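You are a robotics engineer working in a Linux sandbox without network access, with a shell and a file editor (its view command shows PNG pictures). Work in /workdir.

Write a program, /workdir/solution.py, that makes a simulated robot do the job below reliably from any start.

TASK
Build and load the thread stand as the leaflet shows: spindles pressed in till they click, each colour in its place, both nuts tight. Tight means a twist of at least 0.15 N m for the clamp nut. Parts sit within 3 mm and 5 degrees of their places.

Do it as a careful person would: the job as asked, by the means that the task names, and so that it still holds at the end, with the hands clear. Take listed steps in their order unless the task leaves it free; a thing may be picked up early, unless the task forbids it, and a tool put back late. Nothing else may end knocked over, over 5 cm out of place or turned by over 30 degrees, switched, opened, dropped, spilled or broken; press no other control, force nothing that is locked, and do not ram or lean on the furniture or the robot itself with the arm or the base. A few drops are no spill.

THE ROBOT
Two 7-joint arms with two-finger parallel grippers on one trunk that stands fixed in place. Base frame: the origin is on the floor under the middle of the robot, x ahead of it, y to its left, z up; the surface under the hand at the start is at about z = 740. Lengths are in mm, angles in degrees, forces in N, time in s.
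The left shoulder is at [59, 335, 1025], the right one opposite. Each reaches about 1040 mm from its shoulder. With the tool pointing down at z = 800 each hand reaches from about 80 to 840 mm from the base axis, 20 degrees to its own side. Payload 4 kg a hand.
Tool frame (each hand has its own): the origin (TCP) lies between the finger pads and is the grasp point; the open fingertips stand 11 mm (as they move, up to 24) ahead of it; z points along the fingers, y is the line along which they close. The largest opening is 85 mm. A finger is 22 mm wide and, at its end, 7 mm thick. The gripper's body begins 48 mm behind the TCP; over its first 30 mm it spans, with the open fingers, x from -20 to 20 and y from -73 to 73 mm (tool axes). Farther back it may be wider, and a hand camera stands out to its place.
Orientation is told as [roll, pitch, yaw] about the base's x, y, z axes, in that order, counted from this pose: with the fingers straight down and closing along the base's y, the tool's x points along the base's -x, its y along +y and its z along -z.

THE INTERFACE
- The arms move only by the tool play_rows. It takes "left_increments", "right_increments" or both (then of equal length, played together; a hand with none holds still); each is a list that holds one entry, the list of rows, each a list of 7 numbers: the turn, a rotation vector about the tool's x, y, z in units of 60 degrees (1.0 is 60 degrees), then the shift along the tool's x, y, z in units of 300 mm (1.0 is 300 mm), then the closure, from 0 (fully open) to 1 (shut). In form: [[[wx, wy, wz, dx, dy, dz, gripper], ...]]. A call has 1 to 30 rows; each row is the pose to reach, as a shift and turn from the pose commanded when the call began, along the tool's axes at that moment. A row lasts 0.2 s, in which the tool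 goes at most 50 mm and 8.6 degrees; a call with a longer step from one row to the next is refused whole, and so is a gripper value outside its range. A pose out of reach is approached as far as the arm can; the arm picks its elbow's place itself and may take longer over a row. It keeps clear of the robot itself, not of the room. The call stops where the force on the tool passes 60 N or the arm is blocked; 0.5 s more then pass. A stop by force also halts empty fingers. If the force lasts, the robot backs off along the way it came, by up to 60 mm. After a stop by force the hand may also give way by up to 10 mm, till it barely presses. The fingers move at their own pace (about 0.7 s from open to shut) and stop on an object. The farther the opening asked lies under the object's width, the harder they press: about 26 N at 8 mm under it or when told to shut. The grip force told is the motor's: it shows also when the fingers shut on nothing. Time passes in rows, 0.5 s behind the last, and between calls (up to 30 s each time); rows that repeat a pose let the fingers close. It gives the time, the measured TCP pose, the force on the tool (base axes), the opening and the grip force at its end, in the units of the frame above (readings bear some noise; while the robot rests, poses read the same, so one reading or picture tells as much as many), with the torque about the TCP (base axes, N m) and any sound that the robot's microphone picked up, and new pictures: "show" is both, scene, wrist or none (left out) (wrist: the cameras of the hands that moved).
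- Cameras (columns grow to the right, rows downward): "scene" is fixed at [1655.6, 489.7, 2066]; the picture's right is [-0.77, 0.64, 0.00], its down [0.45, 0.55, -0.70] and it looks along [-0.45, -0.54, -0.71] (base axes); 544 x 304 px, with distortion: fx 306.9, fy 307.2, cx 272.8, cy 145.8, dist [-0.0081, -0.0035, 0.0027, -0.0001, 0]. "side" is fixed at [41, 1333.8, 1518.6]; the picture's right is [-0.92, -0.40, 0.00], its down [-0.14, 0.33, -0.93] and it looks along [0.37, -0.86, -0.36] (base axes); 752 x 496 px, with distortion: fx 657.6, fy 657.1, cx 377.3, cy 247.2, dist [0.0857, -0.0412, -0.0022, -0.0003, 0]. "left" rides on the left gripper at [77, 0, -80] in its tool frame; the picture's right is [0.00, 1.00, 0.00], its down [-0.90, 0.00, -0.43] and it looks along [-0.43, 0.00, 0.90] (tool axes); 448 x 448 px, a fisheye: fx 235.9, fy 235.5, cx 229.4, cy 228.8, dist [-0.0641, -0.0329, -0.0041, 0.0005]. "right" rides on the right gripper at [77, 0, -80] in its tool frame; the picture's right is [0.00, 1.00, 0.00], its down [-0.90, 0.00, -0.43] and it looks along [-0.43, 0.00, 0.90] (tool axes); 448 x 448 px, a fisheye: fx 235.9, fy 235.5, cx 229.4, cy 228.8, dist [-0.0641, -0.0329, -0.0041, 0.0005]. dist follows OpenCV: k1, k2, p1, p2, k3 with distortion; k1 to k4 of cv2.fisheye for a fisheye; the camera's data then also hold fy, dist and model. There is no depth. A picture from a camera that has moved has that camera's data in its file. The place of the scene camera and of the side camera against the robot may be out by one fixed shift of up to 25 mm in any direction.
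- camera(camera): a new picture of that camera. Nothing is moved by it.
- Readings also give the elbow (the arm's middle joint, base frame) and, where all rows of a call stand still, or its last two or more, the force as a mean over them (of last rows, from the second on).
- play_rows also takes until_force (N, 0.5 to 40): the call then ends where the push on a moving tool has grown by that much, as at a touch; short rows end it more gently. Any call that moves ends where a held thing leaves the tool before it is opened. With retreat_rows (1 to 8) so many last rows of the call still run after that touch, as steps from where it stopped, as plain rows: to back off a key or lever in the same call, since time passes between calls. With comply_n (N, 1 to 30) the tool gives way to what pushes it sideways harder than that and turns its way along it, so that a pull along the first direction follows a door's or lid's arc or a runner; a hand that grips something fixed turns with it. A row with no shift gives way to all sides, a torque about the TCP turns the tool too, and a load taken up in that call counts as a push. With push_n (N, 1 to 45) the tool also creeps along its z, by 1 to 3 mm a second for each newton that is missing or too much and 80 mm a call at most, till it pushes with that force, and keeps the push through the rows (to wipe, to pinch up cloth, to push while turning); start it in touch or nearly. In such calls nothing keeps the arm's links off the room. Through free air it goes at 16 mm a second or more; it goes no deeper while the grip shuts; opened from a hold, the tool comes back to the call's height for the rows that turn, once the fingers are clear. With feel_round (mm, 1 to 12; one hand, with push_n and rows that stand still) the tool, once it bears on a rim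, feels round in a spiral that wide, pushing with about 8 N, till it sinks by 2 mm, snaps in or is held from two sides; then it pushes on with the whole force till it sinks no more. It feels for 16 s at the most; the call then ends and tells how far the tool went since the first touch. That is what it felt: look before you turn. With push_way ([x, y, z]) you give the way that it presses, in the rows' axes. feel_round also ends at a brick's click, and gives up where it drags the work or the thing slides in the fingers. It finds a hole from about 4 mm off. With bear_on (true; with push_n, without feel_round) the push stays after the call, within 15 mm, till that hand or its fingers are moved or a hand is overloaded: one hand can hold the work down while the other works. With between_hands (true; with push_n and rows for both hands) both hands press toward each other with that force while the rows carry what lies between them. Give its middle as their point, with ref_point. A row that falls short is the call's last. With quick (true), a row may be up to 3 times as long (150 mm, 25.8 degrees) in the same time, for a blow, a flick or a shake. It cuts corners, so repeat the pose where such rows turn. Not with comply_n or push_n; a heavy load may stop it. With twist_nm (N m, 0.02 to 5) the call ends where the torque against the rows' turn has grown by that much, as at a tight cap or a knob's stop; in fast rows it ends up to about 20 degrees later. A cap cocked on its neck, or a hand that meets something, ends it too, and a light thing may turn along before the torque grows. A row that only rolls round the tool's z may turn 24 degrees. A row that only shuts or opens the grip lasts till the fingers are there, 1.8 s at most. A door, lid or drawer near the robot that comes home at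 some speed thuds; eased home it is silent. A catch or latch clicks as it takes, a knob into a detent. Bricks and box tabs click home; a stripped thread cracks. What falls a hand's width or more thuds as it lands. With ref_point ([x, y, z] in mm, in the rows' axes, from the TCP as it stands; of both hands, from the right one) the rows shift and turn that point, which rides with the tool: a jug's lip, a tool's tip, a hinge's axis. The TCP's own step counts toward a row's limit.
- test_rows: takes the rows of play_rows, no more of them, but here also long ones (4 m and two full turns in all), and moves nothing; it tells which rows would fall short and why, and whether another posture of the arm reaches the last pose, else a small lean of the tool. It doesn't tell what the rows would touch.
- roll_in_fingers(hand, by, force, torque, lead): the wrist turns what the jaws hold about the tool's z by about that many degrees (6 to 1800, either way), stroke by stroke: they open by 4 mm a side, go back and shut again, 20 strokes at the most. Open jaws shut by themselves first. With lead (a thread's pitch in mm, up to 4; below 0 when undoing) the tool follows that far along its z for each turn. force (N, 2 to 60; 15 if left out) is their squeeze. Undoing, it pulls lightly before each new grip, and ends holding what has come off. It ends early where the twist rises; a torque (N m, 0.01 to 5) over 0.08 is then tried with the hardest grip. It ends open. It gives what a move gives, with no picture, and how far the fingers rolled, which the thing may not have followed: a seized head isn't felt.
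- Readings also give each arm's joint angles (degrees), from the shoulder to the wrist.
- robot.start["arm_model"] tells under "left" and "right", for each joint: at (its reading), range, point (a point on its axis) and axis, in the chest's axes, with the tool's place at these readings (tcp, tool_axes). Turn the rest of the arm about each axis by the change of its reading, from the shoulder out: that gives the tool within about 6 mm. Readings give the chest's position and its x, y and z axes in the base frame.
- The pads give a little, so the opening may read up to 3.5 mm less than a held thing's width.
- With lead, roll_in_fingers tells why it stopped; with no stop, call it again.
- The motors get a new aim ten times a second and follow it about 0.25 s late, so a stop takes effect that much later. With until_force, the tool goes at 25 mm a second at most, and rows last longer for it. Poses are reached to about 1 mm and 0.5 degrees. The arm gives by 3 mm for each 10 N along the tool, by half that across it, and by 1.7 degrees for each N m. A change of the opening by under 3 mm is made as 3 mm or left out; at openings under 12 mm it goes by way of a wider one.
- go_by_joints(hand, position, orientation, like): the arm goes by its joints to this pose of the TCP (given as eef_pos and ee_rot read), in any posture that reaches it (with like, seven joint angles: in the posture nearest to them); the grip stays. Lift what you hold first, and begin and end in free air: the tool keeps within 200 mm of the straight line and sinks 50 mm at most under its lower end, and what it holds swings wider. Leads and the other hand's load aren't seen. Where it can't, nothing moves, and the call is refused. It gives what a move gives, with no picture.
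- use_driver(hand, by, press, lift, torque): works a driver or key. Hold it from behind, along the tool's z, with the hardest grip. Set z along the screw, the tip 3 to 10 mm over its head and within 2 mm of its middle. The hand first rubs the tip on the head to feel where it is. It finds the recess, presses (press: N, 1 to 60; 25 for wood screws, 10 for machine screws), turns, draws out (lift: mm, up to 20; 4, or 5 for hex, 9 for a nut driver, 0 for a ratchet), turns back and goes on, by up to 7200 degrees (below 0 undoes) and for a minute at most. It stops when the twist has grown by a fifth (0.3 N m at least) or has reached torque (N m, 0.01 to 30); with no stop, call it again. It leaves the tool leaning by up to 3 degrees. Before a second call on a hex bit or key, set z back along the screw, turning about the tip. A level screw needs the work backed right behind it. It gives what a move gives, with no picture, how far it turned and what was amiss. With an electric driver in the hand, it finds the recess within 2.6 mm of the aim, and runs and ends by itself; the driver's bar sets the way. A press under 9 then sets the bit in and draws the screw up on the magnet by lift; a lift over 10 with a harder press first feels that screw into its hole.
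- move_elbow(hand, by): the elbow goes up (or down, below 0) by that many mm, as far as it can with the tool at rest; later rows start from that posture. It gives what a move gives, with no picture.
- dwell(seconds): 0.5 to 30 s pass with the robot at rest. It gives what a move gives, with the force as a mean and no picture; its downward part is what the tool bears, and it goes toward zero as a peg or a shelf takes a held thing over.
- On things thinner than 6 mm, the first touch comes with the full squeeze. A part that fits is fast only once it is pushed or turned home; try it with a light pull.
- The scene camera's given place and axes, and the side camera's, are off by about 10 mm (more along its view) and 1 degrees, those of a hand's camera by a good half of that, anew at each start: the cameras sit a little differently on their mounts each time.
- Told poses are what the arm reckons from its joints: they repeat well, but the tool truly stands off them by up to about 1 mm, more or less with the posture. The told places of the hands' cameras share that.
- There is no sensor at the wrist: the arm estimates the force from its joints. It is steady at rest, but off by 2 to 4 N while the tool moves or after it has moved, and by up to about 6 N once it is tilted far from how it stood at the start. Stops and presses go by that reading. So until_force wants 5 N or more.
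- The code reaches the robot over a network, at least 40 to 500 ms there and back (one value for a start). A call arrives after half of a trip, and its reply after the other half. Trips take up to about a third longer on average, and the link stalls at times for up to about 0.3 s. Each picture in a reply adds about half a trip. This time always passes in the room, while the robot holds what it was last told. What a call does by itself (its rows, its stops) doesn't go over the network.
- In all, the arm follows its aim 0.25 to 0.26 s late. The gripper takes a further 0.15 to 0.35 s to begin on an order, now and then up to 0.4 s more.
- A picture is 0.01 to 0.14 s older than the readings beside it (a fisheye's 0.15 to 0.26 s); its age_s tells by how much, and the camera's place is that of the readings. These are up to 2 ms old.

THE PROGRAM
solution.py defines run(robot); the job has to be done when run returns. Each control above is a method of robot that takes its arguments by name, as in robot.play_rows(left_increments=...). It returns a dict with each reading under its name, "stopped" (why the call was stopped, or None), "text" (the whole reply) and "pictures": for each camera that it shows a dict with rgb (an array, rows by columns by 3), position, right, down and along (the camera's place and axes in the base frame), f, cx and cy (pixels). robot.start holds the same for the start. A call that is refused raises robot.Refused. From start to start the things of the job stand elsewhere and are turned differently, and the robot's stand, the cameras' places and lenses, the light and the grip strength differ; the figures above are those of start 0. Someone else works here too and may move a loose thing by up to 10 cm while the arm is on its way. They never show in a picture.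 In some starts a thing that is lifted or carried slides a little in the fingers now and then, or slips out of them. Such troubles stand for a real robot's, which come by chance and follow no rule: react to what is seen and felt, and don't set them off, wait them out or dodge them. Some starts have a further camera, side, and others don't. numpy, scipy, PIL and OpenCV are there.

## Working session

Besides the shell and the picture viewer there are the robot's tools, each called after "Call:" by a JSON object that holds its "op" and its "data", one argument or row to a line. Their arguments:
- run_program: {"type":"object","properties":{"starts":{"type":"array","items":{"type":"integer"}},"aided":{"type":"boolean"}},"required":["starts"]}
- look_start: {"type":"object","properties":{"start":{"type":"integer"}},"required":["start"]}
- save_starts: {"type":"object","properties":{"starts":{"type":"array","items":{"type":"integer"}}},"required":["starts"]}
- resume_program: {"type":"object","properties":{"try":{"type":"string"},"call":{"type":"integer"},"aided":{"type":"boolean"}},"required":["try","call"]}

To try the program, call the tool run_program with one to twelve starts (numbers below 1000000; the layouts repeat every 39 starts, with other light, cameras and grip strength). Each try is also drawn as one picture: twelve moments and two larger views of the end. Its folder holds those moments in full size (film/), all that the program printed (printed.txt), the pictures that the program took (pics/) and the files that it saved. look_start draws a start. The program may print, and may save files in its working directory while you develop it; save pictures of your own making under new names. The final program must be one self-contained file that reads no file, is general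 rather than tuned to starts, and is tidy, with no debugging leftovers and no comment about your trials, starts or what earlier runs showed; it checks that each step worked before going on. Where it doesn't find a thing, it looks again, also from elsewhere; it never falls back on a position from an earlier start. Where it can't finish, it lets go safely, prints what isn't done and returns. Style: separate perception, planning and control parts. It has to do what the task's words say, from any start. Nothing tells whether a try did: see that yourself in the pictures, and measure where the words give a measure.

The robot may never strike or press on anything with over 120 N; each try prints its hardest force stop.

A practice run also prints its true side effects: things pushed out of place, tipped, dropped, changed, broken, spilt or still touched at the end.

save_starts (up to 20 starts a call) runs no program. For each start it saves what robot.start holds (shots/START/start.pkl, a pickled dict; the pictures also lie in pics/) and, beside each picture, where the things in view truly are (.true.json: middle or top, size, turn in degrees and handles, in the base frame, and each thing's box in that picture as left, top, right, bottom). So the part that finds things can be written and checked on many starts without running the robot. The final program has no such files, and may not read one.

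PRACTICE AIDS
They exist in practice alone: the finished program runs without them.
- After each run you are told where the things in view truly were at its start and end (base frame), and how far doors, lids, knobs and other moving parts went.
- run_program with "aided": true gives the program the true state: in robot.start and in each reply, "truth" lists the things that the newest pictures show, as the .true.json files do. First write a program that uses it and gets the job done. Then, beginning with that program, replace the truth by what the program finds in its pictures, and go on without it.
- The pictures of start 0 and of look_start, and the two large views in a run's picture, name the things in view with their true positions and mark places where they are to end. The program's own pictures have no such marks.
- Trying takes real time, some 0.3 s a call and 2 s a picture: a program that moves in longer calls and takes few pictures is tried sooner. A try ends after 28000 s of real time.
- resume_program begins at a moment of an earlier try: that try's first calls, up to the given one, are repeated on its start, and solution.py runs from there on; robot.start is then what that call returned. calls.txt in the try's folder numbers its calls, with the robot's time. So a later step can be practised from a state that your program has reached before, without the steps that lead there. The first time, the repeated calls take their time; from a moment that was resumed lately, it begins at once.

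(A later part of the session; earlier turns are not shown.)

```bash
cd /workdir && cat src/c_scene.py src/b_kit.py
```

```text
class Scene:
    """What is known of the table: the base with its fixtures, the loose parts and those that are built in."""
    TABLE_TOP = box((-200, 1400), (-1000, 1000), (TABLE - 40, TABLE))
    WORKPLACE, WORKPLACE_HALF = np.array([550.0, 0.0, MAT_TOP]), (400, 700)

    def __init__(self):
        self.mounts = {hand: np.zeros(6) for hand in HANDS}
        self.base, self.bases = None, {}
        self.loose, self.built = [], []
        self.doubtful = []      # sightings to make do with if no better ones turn up
        self.missed = []        # things that were not to be had where they seemed to be

    def view(self, picture, hand, tool, gap):
        middle = self.WORKPLACE if self.base is None else self.base[:3, 3]
        bench = middle * (1, 1, 0) + grid(spread(-200, 120, 20), spread(-400, 400, 20), (MAT_TOP,))
        return View(picture, hand, tool, gap, self.mounts[hand], bench)

    def placed(self, fixtures):
        return [] if self.base is None else [solid.moved(self.base) for solid in fixtures]

    def solids(self, *without):
        things = [thing for thing in self.built + self.loose if thing not in without]
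        return [self.TABLE_TOP, *self.placed(FIXTURES), *(solid for thing in things for solid in thing.solids)]

    def candidates(self, kind):
        return [thing for thing in self.loose if thing.kind is kind]

    def lacking(self, kind):
        """How many things of a kind are not accounted for."""
        return sum(step.kind is kind for step in STEPS) - sum(thing.kind is kind for thing in self.loose + self.built)

    def lose(self, thing):
        self.loose.remove(thing)
        self.missed.append(thing)

    def doubt(self, thing):
        self.loose.remove(thing)
        self.doubtful.append(thing)

    def make_do(self):
        """Takes the surest of the doubtful sightings for what is still lacking."""
        for thing in surest(self.doubtful):
            is_known = any(map(thing.is_at, self.loose)) or sunk_in(self.solids(), thing.middle[None], -3.0)
            if self.lacking(thing.kind) and not is_known:
                self.loose.append(thing)
        self.doubtful = []

    def is_on_base(self, thing):
        return (np.abs(apply(inverse(self.base), thing.middle)[:2]) < (85, 150)).all()

    def _base_in(self, views):
        """The base's pose by its outline, and which way round it stands by its orange seat, or None."""
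        base = Search(views, self.WORKPLACE, self.WORKPLACE_HALF, step=5.0).footprint(BASE, BASE_TOP)
        poses = base.pose @ BASE.symmetries
        orange = [max(np.mean(view.colours(view.project(apply(pose, SEAT + 12 * circle(12)))) @ (1, 0, -1))
                      for view in views) for pose in poses]
        return poses[np.argmax(orange)] if base.support > 0.3 and np.ptp(orange) > 0.12 else None

    def _rebase(self, base):
        """Takes a new pose of the base; all that is on its mat goes along."""
        for thing in self.loose + self.built:
            thing.pose, thing.views = base @ inverse(self.base) @ thing.pose, []
        self.base = base

    def find_base(self, views):
        """Finds the base roughly. Returns whether it did. The long parts are looked for first in their stores."""
        self.base = self._base_in(views)
        if self.base is not None:
            self.loose = [Thing(kind, self.base @ pose) for kind, pose in STORES]
        return self.base is not None

    def calibrate(self, hand, views):
        """Finds how a hand's camera is mounted and where that hand has the base. Returns whether it did."""
        result = calibrate([view for view in views if view.hand == hand], self.base)
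        if result:
            self.bases[hand], self.mounts[hand] = result
            self._rebase(blend(self.bases[hand], self.base, 0.5 * (len(self.bases) - 1)))
        return bool(result)

    def follow_base(self, views):
        """Notes from one hand's views if the mat has been moved."""
        base, before = self._base_in(views), self.bases[views[0].hand]
        if base is not None and norm(apply(base, SOCKETS) - apply(before, SOCKETS)).max() > 2.5:
            motion = base @ inverse(before)
            self.bases = {hand: motion @ pose for hand, pose in self.bases.items()}
            self._rebase(motion @ self.base)

    def find_parts(self, views, kinds, centre, half, shunned=()):
        """Looks within an area, outside the shunned solids, for what is lacking of these kinds. Returns that."""
        search, known = Search(views, centre, half), len(self.loose)
        search.rule_out([*shunned, *self.placed([HOLDER, *LEAFLET])])
        for thing in self.loose + self.built:
            search.rule_out(thing.solids if thing.middle[2] < LOOSE_TOP + 20 else [])
        floors = [self.TABLE_TOP, *self.placed([MAT, RACK, BASE.solids[0]])]
        ground = height_under(floors, search.cells + POST_TOP * UP)
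        for kind in filter(self.lacking, kinds):
            stored = [self.base @ pose for other, pose in STORES if other is kind]
            hints = [thing.middle * (1, 1, 0) for thing in self.doubtful + self.missed if thing.kind is kind][-6:]
            found = (search.long_things(kind, stored, self.solids()) if kind.is_long
                     else search.round_things(kind, self.lacking(kind), self.solids(), ground, hints))
            for thing in found:
                thing.support -= 0.1 * min(sum(map(thing.is_at, self.missed)), 2)
                self.loose.append(thing)
                search.rule_out(thing.solids if thing.support > LIKELY else [])
        return self.loose[known:]

    def recheck(self, thing, view):
        """Fits a loose thing to a fresh view as well. Returns whether that bears it out."""
        others, views = self.solids(thing), [view, *thing.views[:3]]
        options = [settled(thing, views, others)]
        if options[0].support < SURE and not thing.kind.is_long:
            places = thing.middle * (1, 1, 0) + level_shifts(15)
            options += guesses(thing.kind, views, places, height_under(others, places[::6] + thing.middle[2] * UP))
        seen = likeliest(options, views, others)
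        if seen and fitted(seen, [view], np.full(6, 0.3), others, reaches=(2,)).support > FAINT:
            thing.pose, thing.support, thing.views = seen.pose, seen.support, views
        return view in thing.views

    def shows_in_place(self, thing, views):
        """Whether the views show a part where it is meant to be."""
        seen = fitted(thing, views, (1.5, 1.5, 1.5, 1, 1, 1), self.solids(thing))
        return seen.support > DOUBTFUL and norm(seen.middle - thing.middle) < 3.5


TABLE, MAT_TOP, BASE_TOP = 740.0, 752.0, 770.0
LOOSE_TOP, POST_TOP = 830.0, 940.0      # no loose part and no post reaches higher
TINTS = {"red": (0.55, 0.23, 0.22), "yellow": (0.47, 0.40, 0.13), "blue": (0.23, 0.29, 0.48),
         "green": (0.27, 0.46, 0.27), "purple": (0.34, 0.24, 0.42), "teal": (0.19, 0.41, 0.40)}
LOOKS = [*TINTS, "dark", "pale"]


@dataclass(eq=False)
class Grip:
    """A way to hold a kind: the pads close along the y of a frame and bear on a stretch of its z."""
    width: float
    span: tuple
    frame: np.ndarray = field(default_factory=pose_of)
    cost: float = 0.0
    flat: float = 0.0               # how far to either side of that stretch they may bear as well


@dataclass(eq=False)
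class Kind:
    """What a kind of thing is like. Its own z points up when it is in its place."""
    name: str
    look: str
    solids: list
    openings: list = ()             # flat solids that show dark from the side of their z
    faces: list = ()                # other flat solids whose edges show from the side of their z
    extras: list = ()               # solids that take up room but are no part of its outline
    tilts: tuple = (0,)             # the leans in which it rests on a level face
    propped: tuple = ()             # the leans in which it rests across an edge
    plugged: float = 0.0            # up to which height of its own it goes into a hole
    caught: float = 0.0             # up to which height above its place it is surely on its pin or in its hole
    proud: float = 0.0              # how high above its place it rests before it is screwed down
    twins: int = 0                  # how many turns about its z look alike; 0 for a round thing
    reversible: bool = False        # whether it is the same upside down
    grips: tuple = ()               # those without a cost will do for fitting it, the others only for shifting it
    set_down: tuple = ((0, 0),)     # pairs of a lean in which it may be let go and the one in which it then rests

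    @cached_property
    def vertices(self):
        return np.vstack([solid.vertices() for solid in self.solids])

    @cached_property
    def middle(self):
        return (self.vertices.min(0) + self.vertices.max(0)) / 2

    @cached_property
    def size(self):
        return norm(np.ptp(self.vertices, axis=0))

    @property
    def is_long(self):
        return self.size > 100

    @cached_property
    def skin(self):
        return skin_of([*self.solids, *self.extras], 5.0)

    @cached_property
    def symmetries(self):
        """The motions, in its own frame, after which it looks the same."""
        turns = [turn(UP, angle) for angle in np.arange(0, 360, 360 / (self.twins or 36))]
        flips = [turn_about(self.middle, Y, angle) for angle in (0, 180)[:1 + self.reversible]]
        return np.array([flip @ spin for flip in flips for spin in turns])


@dataclass(eq=False)
class Thing:
    kind: Kind
    pose: np.ndarray
    support: float = 0.0            # the share of its outline that the pictures bear out
    views: list = ()                # the pictures that show it where it is

    @property
    def solids(self):
        return [solid.moved(self.pose) for solid in (*self.kind.solids, *self.kind.extras)]

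    @property
    def middle(self):
        return apply(self.pose, self.kind.middle)

    @property
    def tilt(self):
        return angle_between(self.pose[:3, 2], UP)

    def is_at(self, other):
        return other.kind is self.kind and norm(other.middle - self.middle) < 15

    def like(self, pose):
        """Of the poses that look the same as its own, the one that is turned most like the given one."""
        twins = self.pose @ self.kind.symmetries
        twin = twins[np.argmax((twins[:, :3, :3] * pose[:3, :3]).sum((1, 2)))]
        return twin if self.kind.twins else twin @ turn(UP, angle_about(twin[:3, 2], twin[:3, 1], pose[:3, 1]))


def opening(radius, z, x=0.0, y=0.0, facing=1):
    return cylinder(radius, (0, 0)).moved(shifted(turn(X, 90 - 90 * facing), (x, y, z)))


def cone(colour):
    solids = [cylinder(22.2, (0, 3)), cylinder(21.4, (3, 55), top_radius=18.3),
              cylinder(18.3, (55, 63), top_radius=12), cylinder(10.8, (63, 68))]
    return Kind(f"{colour} cone", "pale" if colour == "white" else colour, solids,
                [opening(7, 68), opening(7, 0, facing=-1)], tilts=(0, 94, 180), propped=(16, 70, 115), caught=22,
                grips=CONE_GRIPS, set_down=((0, 0), (94, 94)))


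def ring(name, look, radius, bore, **fit):
    return Kind(name, look, [cylinder(radius, (0, 12))], [opening(bore, 12), opening(bore, 0, facing=-1)],
                tilts=(0, 90), propped=(42,), reversible=True, set_down=((0, 0), (20, 0), (35, 0), (90, 90)),
                grips=[Grip(2 * radius, (0, 12)), Grip(12, (0, radius), shifted(ALONG_AXIS, 6 * UP), cost=3)], **fit)


# Places on the base, as the leaflet shows them: x toward its back row, y toward hole 1.
HOLES = grid((40, -40), (72, 0, -72), (0,))
THREADS = ("red", "yellow", "blue", "green", "white", "purple")
SOCKETS = grid((0,), (128, -128), (-14,))
SEAT = np.array([-58.0, -128.0, -6.0])
FLANGE, SHOULDER, BAR_THICKNESS = 4.0, 150.0, 8.0

ALONG_AXIS = turn(X, 90)
CONE_GRIPS = [Grip(38.5, (30, 55))]
CONES = [cone(colour) for colour in THREADS]
BOBBIN = ring("bobbin", "pale", 10.4, 3.3, caught=6)
NUT = ring("nut", "dark", 13.0, 3.2, caught=8.5, proud=5.5)
SPINDLE = Kind("spindle", "dark",
               [cylinder(3.85, (-10.6, 0)), cylinder(16.8, (0, FLANGE)), cylinder(6.45, (FLANGE, 39)),
                cylinder(6.45, (39, 48), top_radius=3.8)],
               tilts=(0, 39, 106), propped=(86, 121), caught=6, set_down=((39, 39), (106, 106)),
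               grips=[Grip(12.9, (FLANGE, 39)), Grip(34, (0, FLANGE), cost=3),
                      Grip(FLANGE, (9, 17), shifted(ALONG_AXIS, FLANGE / 2 * UP), cost=4)])
POST_FACE = box((-7, 7), (0, SHOULDER), (7, 7)).moved(turn(X, 90))
POST = Kind("post", "pale", [box((-7, 7), (-7, 7), (0, SHOULDER)), cylinder(3, (SHOULDER, 169))],
            faces=[POST_FACE.moved(turn(UP, angle)) for angle in (0, 90, 180, 270)],
            tilts=(0, 90), plugged=29, caught=14, twins=4, set_down=((0, 0), (90, 90)),
            grips=[Grip(14, (low, low + 50), cost=cost, flat=5) for low, cost in ((100, 0), (50, 3), (0, 5))])
BAR = Kind("guide bar", "teal", [box((-142, 142), (-11, 11), (0, BAR_THICKNESS))],
           both_sides([opening(4, BAR_THICKNESS, x=128)]), [box((-142, 142), (-11, 11), (BAR_THICKNESS,) * 2)],
           extras=[box((x - 6.5, x + 6.5), (-46, 46), (2, BAR_THICKNESS)) for x in (-72, 0, 72)],
           caught=9, twins=2, grips=[Grip(22, (0, BAR_THICKNESS), pose_of(36 * X))])
BASE = Kind("base", "teal",
            [box((-75, 75), (-110, 110), (-14, 0)), *both_sides([box((-22, 22), (112, 144), (-14, 15))])],
            [opening(4, 0, x, y) for x, y, _ in HOLES] + both_sides([box((-7.3, 7.3), (120.7, 135.3), (15, 15))]),
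            extras=[box((-75, 75), (-145, 145), (-18, -14)), cylinder(14, (-14, SEAT[2]), *SEAT[:2]),
                    cylinder(2.5, (SEAT[2], SEAT[2] + 13), *SEAT[:2])], twins=2)

# The base is of one piece with its mat and the mat's fixtures. These are given in the base's own frame.
MAT = box((-214.5, 309.5), (-430, 430), (-30, -18))
UNDER_BAR = box((-210, -100), (-142, 142), (-19, -18))
RACK = box((-103, 5), (-352.5, -177.5), (-18, -4.5))
HOLDER = box((45, 85), (-330, -210), (-18, 8))
BAR_RESTS = [box((-168, -138), (y - 5, y + 5), (-18, -8)) for y in (-100, 100)]
LEAFLET = [beam((0, foot, -17), (0, 280, 245), 424, 4).moved(shifted(turn(UP, -90), 215 * Y)) for foot in (129, 330)]
FIXTURES = [*BASE.solids, *BASE.extras, MAT, RACK, HOLDER, *BAR_RESTS, *LEAFLET]
STORES = [(POST, pose_of((65, -230, -18))), (POST, pose_of((65, -310, -18))),
          (BAR, shifted(turn(UP, 90), (-153, 0, -8)))]


@dataclass
class Step:
    """One part to be fitted, and its pose on the base."""
    name: str
    kind: Kind
    place: np.ndarray


SIDES = list(zip(HANDS, SOCKETS))
STEPS = [*(Step(f"spindle {number}", SPINDLE, pose_of(hole)) for number, hole in enumerate(HOLES, 1)),
         Step("the bobbin", BOBBIN, pose_of(SEAT)),
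         *(Step(f"the {kind.name}", kind, pose_of(hole + FLANGE * UP)) for kind, hole in zip(CONES, HOLES)),
         *(Step(f"the {side} post", POST, pose_of(socket)) for side, socket in SIDES),
         Step("the guide bar", BAR, shifted(turn(UP, 90), SOCKETS.mean(0) + SHOULDER * UP)),
         *(Step(f"the {side} nut", NUT, pose_of(socket + (SHOULDER + BAR_THICKNESS) * UP)) for side, socket in SIDES)]
```

```bash
cd /workdir && cat src/d_grasp.py; sed -n 266,274p src/c_sight.py
```

```text
BACK_OFF, HOVER, STEEPEST = 35.0, 35.0, 72.0
# Ever tighter ways to work: the room between each open finger and the thing, a scale for the side margins, a cost.
TIGHTNESS = ((7.0, 2.4, 0.0), (7.0, 1.6, 0.6), (7.0, 1.0, 1.5), (4.5, 1.0, 3.0), (3.0, 0.4, 7.0))


@lru_cache(maxsize=None)
def holds_on(kind, grip):
    """Tool poses in a kind's frame, by lean and offset, and their costs: infinite where the pads bear badly."""
    tip, along = fingertip(grip.width), spread(*grip.span, 0.5)
    lines = grid(spread(-grip.flat, grip.flat, 5), (0,), along)
    skin = apply(inverse(grip.frame), kind.skin)
    wide = np.abs(skin[:, 1]) > grip.width / 2 + 1.2
    on_pad = grid(spread(-21, 21, 3), (0,), tip - spread(-8, 26, 2))
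    poses, costs = [], []
    for lean in spread(-150, 150, 10):
        pose = shifted(turn(Y, 180 + lean), lines.mean(0))
        x, _, z = (apply(inverse(pose), lines) + on_pad[:, None]).T
        bearing = ramp(np.minimum.reduce([PAD_WIDTH / 2 - np.abs(x), tip - z, z - tip + PAD_LENGTH]), 0, 4)
        share = bearing.reshape(-1, len(along), len(on_pad)).sum(1).max(0) / min(len(along), 40)
        aside = np.abs((bearing * x).sum(0)) / (bearing.sum(0) + 0.1)
        points = apply(inverse(pose), skin) + on_pad[:, None]
        fouls = (np.abs(points[:, wide, 0]) < PAD_WIDTH / 2 + 2.5) & (points[:, wide, 2] < tip + 2.5)
        fouls = fouls.any(1) | (points[..., 2] < -30).any(1) | (share < 0.42)
        poses.append(grip.frame @ shifted(np.tile(pose, (len(on_pad), 1, 1)), -on_pad @ pose[:3, :3].T))
        costs.append(np.where(fouls, np.inf, grip.cost + 3 * np.maximum(1.2 - share, 0) + aside / 5))
    return np.array(poses), np.array(costs)


def is_axial(holds):
    """Whether the tool's z lies on the held thing's axis."""
    return (holds[..., 2, 2] < -0.999) & (norm(holds[..., :2, 3]) < 1.4)


def awkwardness(tools):
    """A cost for leaning the tool, and more so for fingers that do not close on the level."""
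    lean = angle_between(tools[..., :3, 2], -UP)
    return np.where(lean < STEEPEST, (lean / 45) ** 2 + 3 * np.abs(tools[..., 2, 1]), np.inf)


def backed_off(tool, by=BACK_OFF):
    return tool @ pose_of(-by * UP)


def room_to_work(terrain, tool, width, opening, aside):
    """How much lower the tool could be and still come in open, close on a width, open again and leave."""
    way_in = np.array([backed_off(tool, by) for by in spread(0, BACK_OFF, 18)])
    return min(terrain.room(way_in, hand_shape(opening), aside).min(),
               terrain.room(tool[None], hand_shape(width), aside)[0])


def hover_over(model, tool, terrain):
    """Where the hand, wide open, has a good look at the place where it grips."""
    hover = shifted(backed_off(tool), HOVER * UP)
    lack = max(0.0, -terrain.room(hover[None], hand_shape(FULL_GAP), aside=1.5)[0])
    return model.within_reach([shifted(hover, lack * UP)])[0]


@dataclass
class Stop:
    """One end of a move: the thing's pose there, and how wide the fingers may open."""
    pose: np.ndarray
    opening: float


@dataclass
class Move:
    """A thing carried by one hand. The hold is the tool's pose in the thing's frame."""
    thing: Thing
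    hand: str
    grip: Grip
    hold: np.ndarray
    start: Stop
    end: Stop
    cost: float = 0.0
    rest: np.ndarray = None         # where it comes to rest if it is only set down
    slide: float = 28.0             # room that is kept under it, as it may slide in the fingers

    @property
    def shape(self):
        return (*hand_shape(self.grip.width), (apply(inverse(self.hold), self.thing.kind.skin), 4.0, self.slide))

    def lack_of_room(self, stop, terrain):
        return max(0.0, -room_to_work(terrain, stop.pose @ self.hold, self.grip.width, stop.opening, aside=0.4))

    def rise(self, model, terrain):
        """How far above its end the carrying stops: with the room for sliding, as far as the arm reaches."""
        tool = self.end.pose @ self.hold
        full = max(0.0, -terrain.room(tool[None], self.shape[-1:])[0]) + 6
        rises = np.outer(spread(full, max(full - self.slide + 2, 6), 7), UP)
        return rises[np.isfinite(model.solve(np.array([shifted(tool, rise) for rise in rises]))[1]).argmax()]

    def adapt(self, terrain):
        """Aims anew at the thing, which has been seen again. Returns whether the move still suits it."""
        aim = self.start.pose @ self.hold
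        self.start.pose = self.thing.like(self.start.pose)
        change, lack = inverse(aim) @ self.start.pose @ self.hold, self.lack_of_room(self.start, terrain)
        self.hold = shifted(self.hold, lack * self.start.pose[2, :3])
        return lack < 3 and norm(change[:3, 3]) < 12 and norm(turn_vector(change)) < 10

    def close_at(self, tool):
        """Notes where the fingers truly closed; they centre the thing between them."""
        self.hold = self.hold @ pose_of(apply(inverse(self.start.pose @ self.hold), tool[:3, 3]) * (1, 0, 1))


class Reach:
    """What it costs each hand to have a thing in its fingers: by hand, site, twin, lean and offset."""

    def __init__(self, planner, width, stances, holds, is_open):
        self.terrain, self.width, self.stances = planner.terrain, width, stances
        self.tools = stances[:, :, None, None] @ holds
        costs = np.where(is_open, awkwardness(self.tools), np.inf)
        is_open, (room, aside, _) = np.isfinite(costs), TIGHTNESS[-1]
        clears = self.terrain.room(self.tools[is_open], hand_shape(width + 2 * room, coarse=True), aside) > 0
        costs[is_open] += np.where(clears, 0, np.inf)
        is_open = np.isfinite(costs).any(-1)
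        self.costs, tools = np.array([costs] * len(HANDS)), self.tools[is_open][:, 0]
        onward = [shifted(tools, (2 * planner.kind.caught + 12) * UP), backed_off(tools)]
        for model, costs in zip(planner.models, self.costs):
            effort = model.solve(tools, then=[*onward, model.within_reach(shifted(onward[1], HOVER * UP))])[1]
            costs[is_open] += (effort + planner.distrust(tools))[:, None]
        self.least, self.openings = self.costs.min(2), {}

    def best(self, hand, site, lean, offset):
        """The stop at the cheapest twin, if that has had its close check. Otherwise it gets that now."""
        site = min(site, len(self.stances) - 1)
        twin = self.costs[hand, site, :, lean, offset].argmin()
        entry, extra = (site, twin, lean, offset), np.inf
        if entry in self.openings:
            return Stop(self.stances[site, twin], self.openings[entry])
        for room, aside, cost in TIGHTNESS:
            if room_to_work(self.terrain, self.tools[entry], self.width, self.width + 2 * room, aside) > 0:
                self.openings[entry], extra = self.width + 2 * room, cost
                break
        self.costs[(slice(None), *entry)] += extra
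        self.least[:, site] = self.costs[:, site].min(1)
        return None


class Leg:
    """The ways to carry a thing in one grip between two sets of stances, each by site and twin."""
    OFFSETS = 6

    def __init__(self, planner, grip, starts, ends, axial=False, hold=None):
        self.thing, self.grip = planner.thing, grip
        holds, costs = holds_on(self.thing.kind, grip) if hold is None else (hold[None, None], np.zeros((1, 1)))
        ranks = np.where(is_axial(holds) | (not axial), costs, np.inf)
        for stances in (starts, ends):
            samples, is_open = stances[::-(-len(stances) // 8)].reshape(-1, 1, 4, 4), np.isfinite(ranks)
            ranks[is_open] += self._fingertip_costs(planner.terrain, samples @ holds[is_open]).min(0)
        chosen = np.arange(len(holds))[:, None], np.argsort(ranks, axis=1)[:, :self.OFFSETS]
        self.holds, self.costs = holds[chosen], costs[chosen] + planner.hand_costs[:, None, None, None]
        self.ends = [Reach(planner, grip.width, stances, self.holds, np.isfinite(ranks[chosen]))
                     for stances in (starts, ends)]

    def _fingertip_costs(self, terrain, tools):
        """A quick guess at the cost of each tool pose, from the room at its fingertips alone."""
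        leaning, costs = awkwardness(tools), np.full(tools.shape[:-2], np.inf)
        is_open = np.isfinite(leaning)
        for room, aside, cost in TIGHTNESS[::-2]:
            inner, outer = self.grip.width / 2, self.grip.width / 2 + room + 7.5
            tips = grid((-PAD_WIDTH / 2, PAD_WIDTH / 2), (-outer, -inner, inner, outer), [fingertip(self.grip.width)])
            is_open[is_open] = terrain.room(tools[is_open], [(tips, *FINGER_MARGINS)], aside) > 0
            costs[is_open] = leaning[is_open] + cost
        return costs

    def totals(self):
        """The costs by hand, site, lean and offset."""
        return self.ends[0].least + self.ends[1].least + self.costs

    def move(self, site):
        """The cheapest move for a site, or None if that was still to be checked."""
        totals = self.totals()[:, site]
        hand, lean, offset = np.unravel_index(totals.argmin(), totals.shape)
        stops = [reach.best(hand, site, lean, offset) for reach in self.ends]
        return Move(self.thing, HANDS[hand], self.grip, self.holds[lean, offset], *stops) if all(stops) else None


def cheapest(moves):
    return min(filter(None, moves), key=lambda move: move.cost, default=None)


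class Planner:
    """Finds how one thing gets to its place, or to a free spot on the mat."""
    DETOUR = 3.0

    def __init__(self, thing, terrain, models, hand_costs, failed=()):
        self.thing, self.kind, self.terrain, self.models = thing, thing.kind, terrain, models
        self.hand_costs = np.array(hand_costs)
        self.tried = [stop.pose @ move.hold for move in failed for stop in (move.start, move.end)]
        level = axis_pose(thing.pose[:3, 3], thing.pose[:3, 2])
        self.starts = (thing.like(level) @ self.kind.symmetries)[None]

    def distrust(self, tools):
        """Costs for the tool poses that are like those of moves that have failed."""
        return sum(2.0 * (norm(tools[:, :3, 3] - pose[:3, 3]) < 40) * (dot(tools[:, :3, :3], pose[:3, :3]).sum(1) > 2.9)
                   for pose in self.tried)

    def direct(self, place):
        """The move that takes the thing straight to its place, or None."""
        return self._first_of([self._last_leg(self.starts, place)])

    def by_detour(self, place, limit):
        """A move that sets the thing down where it is easier to take on, for a cost under the limit, or None."""
        best = None
        for ends, rests, costs in self._sites(place[:3, 3]):
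            is_halfway = self.kind.reversible and rests[0, 0, 2, 2] < 0.5
            onward = [] if is_halfway else [self._last_leg(rests, place)]
            costs = costs + self.DETOUR + 12 * is_halfway
            for grip in self.kind.grips:
                if limit > costs.min() + grip.cost + 3:
                    best = self._first_of([Leg(self, grip, self.starts, ends), *onward], costs, rests, limit) or best
                    limit = best.cost if best else limit
        return best

    def aside(self, shunned):
        """A move that sets the thing down far from the shunned points, or None."""
        return cheapest(self._first_of([Leg(self, self.kind.grips[0], self.starts, ends)], costs, rests)
                        for ends, rests, costs in self._sites(self.thing.middle, shunned))

    def as_held(self, move):
        """A move that sets the thing down in the hold that it has in another move, or None."""
        return cheapest(self._first_of([Leg(self, move.grip, ends, ends, hold=move.hold)], costs, rests)
                        for ends, rests, costs in self._sites(move.end.pose[:3, 3]))

    def _last_leg(self, starts, place):
        ends = place @ self.kind.symmetries[:len(self.kind.symmetries) // (1 + self.kind.reversible)]
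        return Leg(self, self.kind.grips[0], starts, ends[None], axial=self.kind is NUT)

    @staticmethod
    def _first_of(legs, costs=0.0, rests=None, limit=np.inf):
        """The first leg's move for the site at which the legs together cost least, or None."""
        while True:
            totals = costs + sum(leg.totals().min((0, 2, 3)) for leg in legs)
            site = totals.argmin()
            if totals[site] >= limit:
                return None
            moves = [leg.move(site) for leg in legs]
            if all(moves):
                return replace(moves[0], cost=totals[site], rest=None if rests is None else rests[site, 0])

    def _sites(self, near, shunned=()):
        """For each way to set the thing down: by site and twin where it is let go and where it rests, and costs."""
        both_ways = np.array([np.eye(4), turn(UP, 180)])
        for let_go, rest in self.kind.set_down:
            reach = norm(apply(resting(self.kind, rest, 0), self.kind.vertices)[:, :2]).max()
            spots = self._free_spots(reach + 8, near, shunned)
            sites = [(spot, azimuth) for spot in spots for azimuth in range(0, 360, 20)]
            if sites:
                ends, rests = (np.array([shifted(resting(self.kind, tilt, azimuth), spot) @ both_ways
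                                         for spot, azimuth in sites]) for tilt in (let_go, rest))
                far = np.array([norm(spot - self.thing.middle) + norm(spot - near) for spot, _ in sites])
                yield shifted(ends, UP), rests, far / 1000 + (let_go - rest) / 40

    def _free_spots(self, reach, near, shunned, count=10):
        """Spots on the mat, well apart, that are free within reach and have the most room around that."""
        spots = near * (1, 1, 0) + grid(spread(-300, 300, 13), spread(-600, 600, 15), (MAT_TOP,))
        is_free = np.abs(self.terrain.height(spots, reach) - MAT_TOP) < 1.5
        for offset in (reach + 25) * circle(8):
            is_free &= self.terrain.height(spots + offset) > MAT_TOP - 1.5
        for point in shunned:
            is_free &= norm((spots - point)[:, :2]) > 200
        room = -sum(np.sqrt(np.abs(self.terrain.height(spots, reach + more) - MAT_TOP)) for more in (20, 45, 80)) / 8
        upright = shifted(np.tile(pose_of(rotation=TOOL_DOWN), (len(spots), 1, 1)), spots + 30 * UP)
        is_free &= np.any([model.excess(upright) < -30 for model in self.models], axis=0)
        merit, chosen = np.where(is_free, room - norm(spots - near) / 200, -np.inf), []
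        while len(chosen) < count and np.isfinite(merit.max()):
            chosen.append(spots[merit.argmax()])
            merit[norm(spots - chosen[-1]) < 85] = -np.inf
        return chosen


class Tactics:
    """Chooses the moves for one step from what the scene knows, and other ones after setbacks."""
    EASY, EASY_DETOUR, TOO_TIGHT = 8.0, 11.0, 16.0

    def __init__(self, scene, models):
        self.scene, self.models = scene, models
        self.failed = []        # the moves that have not worked

    def _planner(self, thing, hand_costs, without=()):
        terrain = Terrain(self.scene.solids(thing, *without))
        return Planner(thing, terrain, self.models, hand_costs, self.failed)

    def _best(self, things, place, hand_costs, without=()):
        best = cheapest(self._planner(thing, hand_costs, without).direct(place) for thing in things)
        for thing in things:
            cost = best.cost if best else np.inf
            if cost > (self.EASY if best and best.rest is None else self.EASY_DETOUR):
                best = self._planner(thing, hand_costs, without).by_detour(place, cost) or best
        return best

    def _crowding(self, thing):
        """The loose parts that are nearer to a thing than they are high, the worst first."""
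        def room(other):
            return norm((other.middle - thing.middle)[:2]) - 2 * (other.middle[2] - MAT_TOP)

        return sorted((other for other in self.scene.loose if other is not thing and room(other) < 25), key=room)

    def next_move(self, things, place, busy_hand):
        """The move that brings one of the things nearer to a place, or that makes room for it, or None."""
        hand_costs = [0.5 * (hand != busy_hand) + sum(move.hand == hand for move in self.failed[1:]) for hand in HANDS]
        things = [thing for thing in things if self.scene.is_on_base(thing)] or things
        best = self._best(things, place, hand_costs)
        cost, thing = (best.cost, best.thing) if best else (np.inf, things[0])
        crowding = self._crowding(thing)
        if crowding and cost > self.TOO_TIGHT + len(self.failed) / 2:
            eased = self._best([thing], place, hand_costs, without=crowding)
            if eased and eased.cost < cost - 4:
                return self._planner(crowding[0], hand_costs).aside([thing.middle, self.scene.base[:3, 3]]) or best
        return best

    def way_to_drop_off(self, move):
        """How the hand gets rid of what it holds in a move: on a free spot, or else where it came from."""
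        way = self._planner(move.thing, [0 if hand == move.hand else np.inf for hand in HANDS]).as_held(move)
        return replace(way or replace(move, end=move.start, rest=move.start.pose), slide=55.0)
    kind, level = thing.kind, (8, 8, 0.1, 0.05, 0.05, 8)
    if kind.is_long and thing.tilt < 0.01:
        return fitted(thing, views, level, others)
    if thing.tilt > 1 or not kind.reversible:
        thing = fitted(thing, views, (8, 8, 6) + (2 if kind.is_long else 15,) * 3, others)
    if kind.reversible and thing.tilt > 90:
        thing.pose = turn_about(thing.middle, thing.pose[:3, 0], 180) @ thing.pose
    tilt = min(kind.tilts, key=lambda tilt: abs(tilt - thing.tilt))
    pose = turn_about(thing.middle, unit(cross(thing.pose[:3, 2], UP)), thing.tilt - tilt) @ thing.pose
```

```bash
cd /workdir && cat src/a_geometry.py src/b_hand.py src/dev.py; cat P.py lg.sh mk.sh
```

```text
"""Builds and loads the thread stand in the order of its leaflet.

Lengths are in mm, angles in degrees, forces in N. A pose is a 4 x 4 matrix, in the robot's base
frame unless its name says otherwise. The file has five parts: geometry, the kit, perception,
planning and control.
"""
import re
from dataclasses import dataclass, field, replace
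from functools import cached_property, lru_cache

import cv2
import numpy as np
from scipy import ndimage
from scipy.linalg import block_diag
from scipy.optimize import least_squares
from scipy.spatial.transform import Rotation

# ======================================================================================
# Geometry
# ======================================================================================

X, Y, UP = np.eye(3)
TOOL_DOWN = np.diag([-1.0, 1.0, -1.0])
HANDS = ("left", "right")


def dot(a, b):
    return np.einsum("...i,...i->...", a, b)


def cross(a, b):
    return a[..., [1, 2, 0]] * b[..., [2, 0, 1]] - a[..., [2, 0, 1]] * b[..., [1, 2, 0]]


def norm(v):
    return np.sqrt(dot(v, v))


def unit(v):
    v = np.asarray(v, float)
    return v / (norm(v)[..., None] + 1e-12)


def angle_between(a, b):
    return np.degrees(np.arccos(np.clip(dot(unit(a), unit(b)), -1, 1)))


def angle_about(axis, a, b):
    """The signed turn about an axis that takes direction a to direction b."""
    across = dot(a, b) - dot(a, axis) * dot(b, axis)
    return np.degrees(np.arctan2(dot(axis, cross(a, b)), across))


def direction(azimuth, tilt=90.0):
    """The unit vector that leans by tilt from the vertical toward the azimuth."""
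    a, t = np.radians(azimuth), np.radians(tilt)
    return np.array([np.cos(a) * np.sin(t), np.sin(a) * np.sin(t), np.cos(t)])


def pose_of(position=(0, 0, 0), rotation=np.eye(3)):
    pose = np.eye(4)
    pose[:3, :3], pose[:3, 3] = rotation, position
    return pose


def turn(axis, degrees=1.0):
    return pose_of(rotation=cv2.Rodrigues(np.radians(axis) * degrees)[0])


def turn_about(point, axis, degrees):
    pose = turn(axis, degrees)
    return shifted(pose, point - pose[:3, :3] @ point)


def turn_vector(rotation):
    return Rotation.from_matrix(rotation[:3, :3]).as_rotvec(degrees=True)


def inverse(pose):
    return np.linalg.inv(pose)


def shifted(pose, by):
    moved = np.array(pose, float)
    moved[..., :3, 3] += by
    return moved


def nudged(pose, change):
    """The pose after a shift (change[:3]) and a turn (change[3:6]) in its own axes."""
    return pose @ shifted(turn(change[3:6]), change[:3])


def apply(pose, points):
    return np.asarray(points, float) @ pose[:3, :3].T + pose[:3, 3]


def axis_pose(origin, axis):
    """A pose with z along the axis and y level."""
    axis = unit(axis)
    y = unit(cross(UP, axis)) if abs(axis[2]) < 0.9999 else unit(cross(axis, X))
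    return pose_of(origin, np.stack([cross(y, axis), y, axis], axis=1))


def blend(start, end, share):
    step = turn(turn_vector(inverse(start) @ end), share)
    return shifted(start @ step, share * (end[:3, 3] - start[:3, 3]))


def grid(*axes):
    return np.stack(np.meshgrid(*axes, indexing="ij"), axis=-1).reshape(-1, len(axes)).astype(float)


def spread(low, high, spacing):
    """Evenly spaced values from low to high, at most that far apart."""
    return np.linspace(low, high, int(np.ceil(abs(high - low) / spacing)) + 1)


def ramp(value, none, full):
    """Rises from 0 to 1 as the value goes from none to full."""
    return np.clip((value - none) / (full - none), 0, 1)


def circle(count):
    angles = 2 * np.pi * np.arange(count) / count
    return np.stack([np.cos(angles), np.sin(angles), 0 * angles], axis=1)


@dataclass
class Solid:
    """A box, or a round body about its own z, given by its middle and its half sizes.

    A round body has a radius at either end; rays meet it as if both were the greater one.
    """
    pose: np.ndarray
    half: np.ndarray
    radii: tuple = ()

    def moved(self, pose):
        return Solid(pose @ self.pose, self.half, self.radii)

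    def corners(self):
        return apply(self.pose, grid((-1, 1), (-1, 1), (-1, 1)) * self.half)

    def vertices(self):
        if not self.radii:
            return self.corners()
        rings = [radius * circle(32) + end * self.half[2] * UP for radius, end in zip(self.radii, (-1, 1))]
        return apply(self.pose, np.vstack(rings))

    def skin(self, spacing):
        """Points all over the surface."""
        x, y, z = (spread(-half, half, spacing) for half in self.half)
        if self.radii:
            rings = list(zip(np.linspace(*self.radii, len(z)), z))
            rings += [(r, h) for rim, h in (rings[0], rings[-1]) for r in spread(0, rim, spacing)[:-1]]
            points = np.vstack([r * circle(int(6.3 * r / spacing) + 1) + h * UP for r, h in rings])
        else:
            points = grid(x, y, z)
            points = points[np.isclose(np.abs(points), self.half).any(1)]
        return apply(self.pose, points)

    def entry(self, origins, ways, grow=0.0):
        """After how many of its ways each ray meets the solid; infinite where it misses."""
        start = (origins - self.pose[:3, 3]) @ self.pose[:3, :3]
        way = ways @ self.pose[:3, :3] + 1e-7
        half = self.half + grow
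        one, other = (-half - start) / way, (half - start) / way
        enter, leave = np.minimum(one, other).max(-1), np.maximum(one, other).min(-1)
        if self.radii:
            start, way = start[..., :2], way[..., :2]
            nearest = -dot(start, way) / dot(way, way)
            room = (half[0] ** 2 - dot(start, start)) / dot(way, way) + nearest ** 2
            chord = np.sqrt(np.maximum(room, 0))
            enter, leave = np.maximum(enter, nearest - chord), np.minimum(leave, nearest + chord)
        return np.where((enter < leave) & (leave > 0), enter, np.inf)


def box(x, y, z):
    """A box between the given bounds on each axis."""
    bounds = np.array([x, y, z], float)
    return Solid(pose_of(bounds.mean(1)), np.ptp(bounds, axis=1) / 2)


def cylinder(radius, z, x=0.0, y=0.0, top_radius=None):
    radii = (radius, radius if top_radius is None else top_radius)
    return Solid(pose_of((x, y, np.mean(z))), np.array([max(radii), max(radii), np.ptp(z) / 2]), radii)


def beam(start, end, width, thickness):
    """A box from one point to another in the y-z plane, so wide along x."""
    along = unit(np.subtract(end, start))
    pose = pose_of(np.add(start, end) / 2, np.stack([X, cross(along, X), along], axis=1))
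    return Solid(pose, np.array([width, thickness, norm(np.subtract(end, start))]) / 2)


def near_line(solids, start, end, reach):
    """Those of the solids that may come within reach of the line from start to end."""
    middles = np.reshape([solid.pose[:3, 3] for solid in solids], (-1, 3)) - start
    along = np.clip(middles @ unit(end - start), 0, norm(end - start))
    apart = norm(middles - np.outer(along, unit(end - start)))
    return [solid for solid, distance in zip(solids, apart) if distance < reach + np.linalg.norm(solid.half)]


def height_under(solids, points):
    """The height at which something that sinks from each of the points first meets one of the solids."""
    return points[..., 2] - np.min([solid.entry(points, -UP) for solid in solids], axis=0)


def hidden(solids, eye, points, grow=0.0):
    """Which of the points lie behind one of the solids, seen from the eye."""
    ways, covered = points - eye, np.zeros(points.shape[:-1], bool)
    for solid in solids:
        covered |= solid.entry(eye, ways, grow) < 1
    return covered


# ======================================================================================
# The hand and the kit
# ======================================================================================

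FULL_GAP = 85.0
PAD_WIDTH, PAD_LENGTH = 22.0, 37.5
FINGER_MARGINS = (2.5, 1.8)
LENS_IN_TOOL = np.array([77.0, 0.0, -80.0])
PALM = box((-20, 20), (-32, 32), (-110, -48))
HAND_BODY = [PALM, box((-20, 20), (-73, 73), (-98, -72)), cylinder(43, (-250, -92)),
             box((66, 99), (-22, 22), (-118, -84)), box((30, 90), (-20, 20), (-150, -105)),
             box((-52, -25), (-25, 25), (-123, -87)), box((0, 86), (-48, 48), (-174, -143)),
             cylinder(62, (-370, -250))]


def fingertip(gap):
    """How far the fingertips stand ahead of the TCP at an opening."""
    return np.sqrt(57.15 ** 2 - (gap / 2 - 4.9) ** 2) - 32.6


def both_sides(solids):
    return solids + [solid.moved(turn(UP, 180)) for solid in solids]


def finger_ends(gap):
    y, tip = gap / 2, fingertip(gap)
    return both_sides([box((-PAD_WIDTH / 2, PAD_WIDTH / 2), (y, y + 7.5), (tip - PAD_LENGTH, tip)),
                       beam((0, y + 7, tip - 7), (0, y + 10, tip - 44), 18, 9)])


def finger_links(gap):
    y, tip = gap / 2, fingertip(gap)
    return both_sides([beam((0, y + 10, tip - 42), (0, y + 26, tip - 50), 24, 13),
                       beam((0, y + 23, tip - 43), (0, 67, -86), 28, 14),
                       beam((0, y + 8, tip - 37), (0, 13, -88), 39, 13)])


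def skin_of(solids, spacing):
    return np.vstack([solid.skin(spacing) for solid in solids])


@lru_cache(maxsize=None)
def hand_shape(gap, coarse=False):
    """Points on the hand, in groups with the room that each wants beside it and under it."""
    wide = 5 if coarse else 1
    return ((skin_of(finger_ends(gap), 4.5 * wide), *FINGER_MARGINS),
            (skin_of(finger_links(gap), 9 * wide), 5.0, 3.0),
            (skin_of(HAND_BODY[:-1], 16 * wide), 10.0, 7.0),
            (skin_of(HAND_BODY[-1:], 28 * wide), 20.0, 15.0))


# ---- development hooks (not part of the final program)
import pickle as _pickle, time as _time, traceback as _tb
_log = open('log.txt', 'w'); _D = dict(views=[], events=[], truth=None, t=0.0, t0=_time.time())
def _f(a, n=1): return str(np.round(np.asarray(a, float), n).tolist()).replace(' ', '')
def log(*a):
    _log.write('%6.1f ' % _D['t'] + ' '.join(map(str, a)) + '\n'); _log.flush()
_print = print
def print(*a):
    log('!!', *a); _print('%.0f' % _D['t'], *[str(x)[:150] for x in a])
_NAMES = {'spindle': 'cone spindle', 'bobbin': 'spare bobbin', 'nut': 'clamp nut', 'guide bar': 'thread guide bar', 'post': 'square post'}
def _true(thing, truth=None):
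    n = _NAMES.get(thing.kind.name, thing.kind.name.replace('cone', 'mini cone'))
    T = [t for t in (truth or _D['truth'] or []) if t['name'] == n]
    if not T: return 'no truth'
    t = min(T, key=lambda t: norm(thing.middle - t['centre']))
    return 'true-seen %s tilt %s/%.0f' % (_f(np.array(t['centre']) - thing.middle), t['tilt'], thing.tilt)
def _save():
    _pickle.dump(dict(views=_D['views'], events=_D['events']), open('dev.pkl', 'wb'))
def _things(ts): return [(t.kind.name, t.pose.copy(), float(t.support)) for t in ts]
def _event(name, scene, **kw):
    _D['events'].append(dict(name=name, t=_D['t'], truth=_D['truth'], base=scene.base, bases=dict(scene.bases), mounts=dict(scene.mounts), loose=_things(scene.loose), built=_things(scene.built), **kw))
def _wrap(cls, name):
    def deco(f):
        old = getattr(cls, name); setattr(cls, name, lambda self, *a, **k: f(old, self, *a, **k))
    return deco
class _Robot:
    def __init__(s, r): s.r = r; s.start = r.start; s.Refused = r.Refused
    def __getattr__(s, name):
        def call(**kw):
            o = getattr(s.r, name)(**kw)
            if o.get('truth'): _D['truth'] = o['truth']
            if 'time' in o: _D['t'] = o['time']
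            if name != 'camera':
                h = kw.get('hand') or ('left' if 'left_increments' in kw else 'right')
                rows = kw.get(h + '_increments', [[]])[0]; opt = {k: v for k, v in kw.items() if 'increments' not in k and k not in ('push_way', 'position', 'orientation', 'like', 'hand')}
                extra = [l[:160] for l in o['text'].split('\n') if l and not l.startswith(('left_', 'right_', 'time', 'chest')) and 'joints allow' not in l]
                log('    >', name[:4], h[0], len(rows), opt or '', _f(o[h + '_eef_pos']), _f(o[h + '_ee_rot'], 0), 'F', _f(o[h + '_wrist_force'], 0), 'gap', o[h + '_finger_gap'], 'E%s' % _f(o.get(h + '_elbow', 0), 0).replace('.0', '') if len(rows) > 9 or not rows else '', extra or '')
            return o
        return call
@_wrap(Scene, 'view')
def _(old, self, picture, hand, tool, gap):
    v = old(self, picture, hand, tool, gap); v.n = len(_D['views'])
    p = {k: picture[k] for k in ('position', 'right', 'down', 'along', 'f', 'fy', 'cx', 'cy', 'dist')}
    p['png'] = cv2.imencode('.png', np.ascontiguousarray(picture['rgb']))[1]
    _D['views'].append(dict(pic=p, hand=hand, tool=tool, gap=gap, t=_D['t'], truth=_D['truth'])); return v
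@_wrap(Scene, 'find_base')
def _(old, self, views):
    r = old(self, views); log('base', r and _f(self.base[:3, 3])); return r
@_wrap(Scene, 'calibrate')
def _(old, self, hand, views):
    r = old(self, hand, views); log('calibrate', hand, r and (_f(self.bases[hand][:3, 3]), _f(angle_about(UP, X, self.bases[hand][:3, 0]), 2), _f(self.mounts[hand]))); return r
@_wrap(Scene, 'follow_base')
def _(old, self, views):
    b = self.base; old(self, views); log('follow base', _f((self.base - b)[:3, 3]))
@_wrap(Scene, 'find_parts')
def _(old, self, views, kinds, centre, half, shunned=()):
    _event('search', self, views=[v.n for v in views], kinds=[k.name for k in kinds], centre=centre, half=half, least=0)
    lack = [k.name for k in kinds if self.lacking(k)]
    t = _time.time(); r = old(self, views, kinds, centre, half, shunned); log('search', lack if len(lack) < 5 else len(lack), _f(centre, 0), _f(half, 0), 'views', views[0].n if views else '', len(views), '%.0fs' % (_time.time() - t))
    T = sum((_D['views'][v.n]['truth'] or [] for v in views), [])
    for th in r: log('  found', th.kind.name, _f(th.middle, 0), '%.2f' % th.support, 'tilt %.0f' % th.tilt, _true(th, T))
    _save(); return r
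@_wrap(Scene, 'recheck')
def _(old, self, thing, view):
    _event('recheck', self, index=self.loose.index(thing), views=[view.n], earlier=[v.n for v in thing.views]); m = thing.middle
    r = old(self, thing, view); log('recheck', r, thing.kind.name, 'view', view.n, '%.2f' % thing.support, 'moved', _f(thing.middle - m), _true(thing)); return r
@_wrap(Scene, 'shows_in_place')
def _(old, self, thing, views):
    _event('in_place', self, index=self.built.index(thing) if thing in self.built else None, views=[v.n for v in views])
    r = old(self, thing, views); log('in place', r, 'view', views[0].n, _true(thing)); _save(); return r
_hold_in = hold_in
def hold_in(view, kind, hold):
    _event('hold', _D['scene'], views=[view.n], kind=kind.name, hold=hold)
    r = _hold_in(view, kind, hold); a, b = (Thing(kind, view.tool @ inverse(h)) for h in (hold, hold if r is None else r))
    log('hold view', view.n, 'NONE' if r is None else 'change', _f(b.middle - a.middle), '%.1f' % angle_between(a.pose[:3, 2], b.pose[:3, 2]), _true(b)); return r
def _tell(what, m, t):
    tilt = lambda p: '%.0f' % angle_between((p.pose @ m.hold)[:3, 2], -UP)
    log('PLAN', what, m.thing.kind.name, m.hand, 'direct' if m.rest is None else 'detour to %s tilt %.0f' % (_f(m.end.pose[:3, 3], 0), angle_between(m.end.pose[:3, 2], UP)), 'cost %.1f' % m.cost, 'from', _f(m.thing.middle, 0), 'tilt %.0f' % m.thing.tilt, 'tool', tilt(m.start), tilt(m.end), 'hold', _f(m.hold[:3, 3]), 'w', m.grip.width, m.start.opening, m.end.opening, '%.1fs' % (_time.time() - t), 'real %.0f' % (_time.time() - _D['t0']))
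@_wrap(Job, 'plan')
def _(old, self, step):
    _D['scene'] = self.scene; _event('plan', self.scene, step=step.name, busy=self.lookout.out[0]); t = _time.time(); m = old(self, step)
    _tell(step.name + ':', m, t); return m
@_wrap(Tactics, 'way_to_drop_off')
def _(old, self, move):
    t = _time.time(); m = old(self, move); _tell('DROP OFF', m, t); return m
@_wrap(Job, 'height')
def _(old, self, move):
    r = old(self, move); log('height %.1f' % r); return r
_run = run
def run(robot):
    try: _run(_Robot(robot))
    except Exception: log(_tb.format_exc()); _print(_tb.format_exc()[-600:])
    log('END real %.0f' % (_time.time() - _D['t0'])); _save()
import ctypes as _ct
try: _ct.CDLL('libc.so.6').mallopt(-3, 1500000)
except Exception: pass
# offline access to the program's parts
import sys,time
from common import *
exec(''.join(open('/workdir/src/'+f).read() for f in ('a_geometry.py','b_hand.py','b_kit.py','c_sight.py','c_scene.py','d_motion.py','d_grasp.py')))
np.set_printoptions(precision=2,suppress=True,linewidth=200)
def views_of(s):
    d=data(s); bench=d['C']+grid(np.arange(-200,121,20),np.arange(-400,401,20),(-18,))
    V=[]
    for sh in d['shots']:
        v=View(sh['pic'],sh['hand'],sh['tool'],sh['gap'],np.zeros(6),bench); v.tag=sh['tag']; v.side=sh['hand']; V.append(v)
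    return d,V
def draw(view,things,centre=None,r=40,size=240,txt=None):
    c=view.project(things[0].middle if centre is None else centre); k=size/(2*r)
    M=np.array([[k,0,size/2-k*c[0]],[0,k,size/2-k*c[1]]]); im=cv2.warpAffine(view.rgb,M,(size,size),flags=cv2.INTER_CUBIC)
    for t in things:
        p,_,_=outline(t.kind,apply(inverse(t.pose),view.eye),3.0)
        for u in (view.project(apply(t.pose,p))-c)*k+size/2: cv2.circle(im,(int(round(u[0])),int(round(u[1]))),1,(0,255,0),-1)
    return label(im,txt) if txt is not None else im
def calibrated(s):
    d,V=views_of(s); f=f'/workdir/tmp/cal{s}.pkl'
    try: M=pickle.load(open(f,'rb'))
    except OSError:
        M={h:calibrate([v for v in V if v.side==h],pose_of(d['C'])) for h in HANDS}; pickle.dump(M,open(f,'wb'))
    for v in V: v.remount(M[v.side][1])
    return d,V,M
KINDS={k.name:k for k in [*CONES,SPINDLE,NUT,BOBBIN,POST,BAR,BASE]}
def dev(path):
    if isinstance(path,int): path=sorted(glob.glob(f'/workdir/runs/*_start{path}'))[-1]
    D=pickle.load(open(path+'/dev.pkl','rb')); D['path']=path; return D
def scene_of(e):
    sc=Scene(); sc.base,sc.bases,sc.mounts=e['base'],e['bases'],e['mounts']; mk=lambda L:[Thing(KINDS[a],p,s) for a,p,s in L]
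    sc.loose=mk(e['loose']); sc.built=mk(e['built']); return sc
def view_of(D,n,sc):
    v=D['views'][n]; p=dict(v['pic']); p['rgb']=cv2.imdecode(p['png'],1); w=sc.view(p,v['hand'],v['tool'],v['gap']); w.n=n; w.truth=v['truth']; return w
def models_of(s): st=load(s%39); return [ArmModel(st,h) for h in HANDS]
NAMES={'spindle':'cone spindle','bobbin':'spare bobbin','nut':'clamp nut','guide bar':'thread guide bar','post':'square post'}
def true_of(thing,truth):
    n=NAMES.get(thing.kind.name,thing.kind.name.replace('cone','mini cone')); T=[t for t in truth or [] if t['name']==n]
    return min(T,key=lambda t:norm(thing.middle-t['centre'])) if T else None
def err(thing,truth):
    t=true_of(thing,truth)
    return 'no truth' if t is None else '%s tilt %s/%.0f'%((np.array(t['centre'])-thing.middle).round(1).tolist(),t['tilt'],thing.tilt)
#!/bin/bash
# lg.sh start from to [width] [run]: the log between two times, shortened
d=$(ls -d /workdir/runs/${5:-*}_start$1 | tail -1)
awk -v a=$2 -v b=$3 '$1>=a && $1<=b' $d/log.txt | sed "s/; the commanded.*//; s/stopped in row/row/; s/(right hand)//; s/(left hand)//; s/the force on the tool changed by as much as was asked/TOUCH/; s/{'until_force'/{uf/; s/ real [0-9]*//; s/\.0\b//g; s/the [a-z]* tool went since the first touch/went/; s/'//g; s/  */ /g; s/> play //; s/hardest press of base, trunk or arm so far/hp/; s/it sank and bears again, or is held from two sides/SANK/" | cut -c1-${4:-170}
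#!/bin/bash
# mk.sh seeds... : runs the mock on two processors and sums up
cd /workdir; export OMP_NUM_THREADS=1
echo "$@" | tr ' ' '\n' | xargs -P2 -I{} sh -c 'timeout 900 python3 mock.py {} ${TROUBLE:-0} | tail -1 | tr "\n" " "; echo detours $(grep -c detour tmp/m{}/log.txt); grep -E "!!|MOCK|Error" tmp/m{}/log.txt | cut -c8-90 | sed "s/Setback with//; s/hits.*/hits/" | uniq -c | head -${N:-6}'
```

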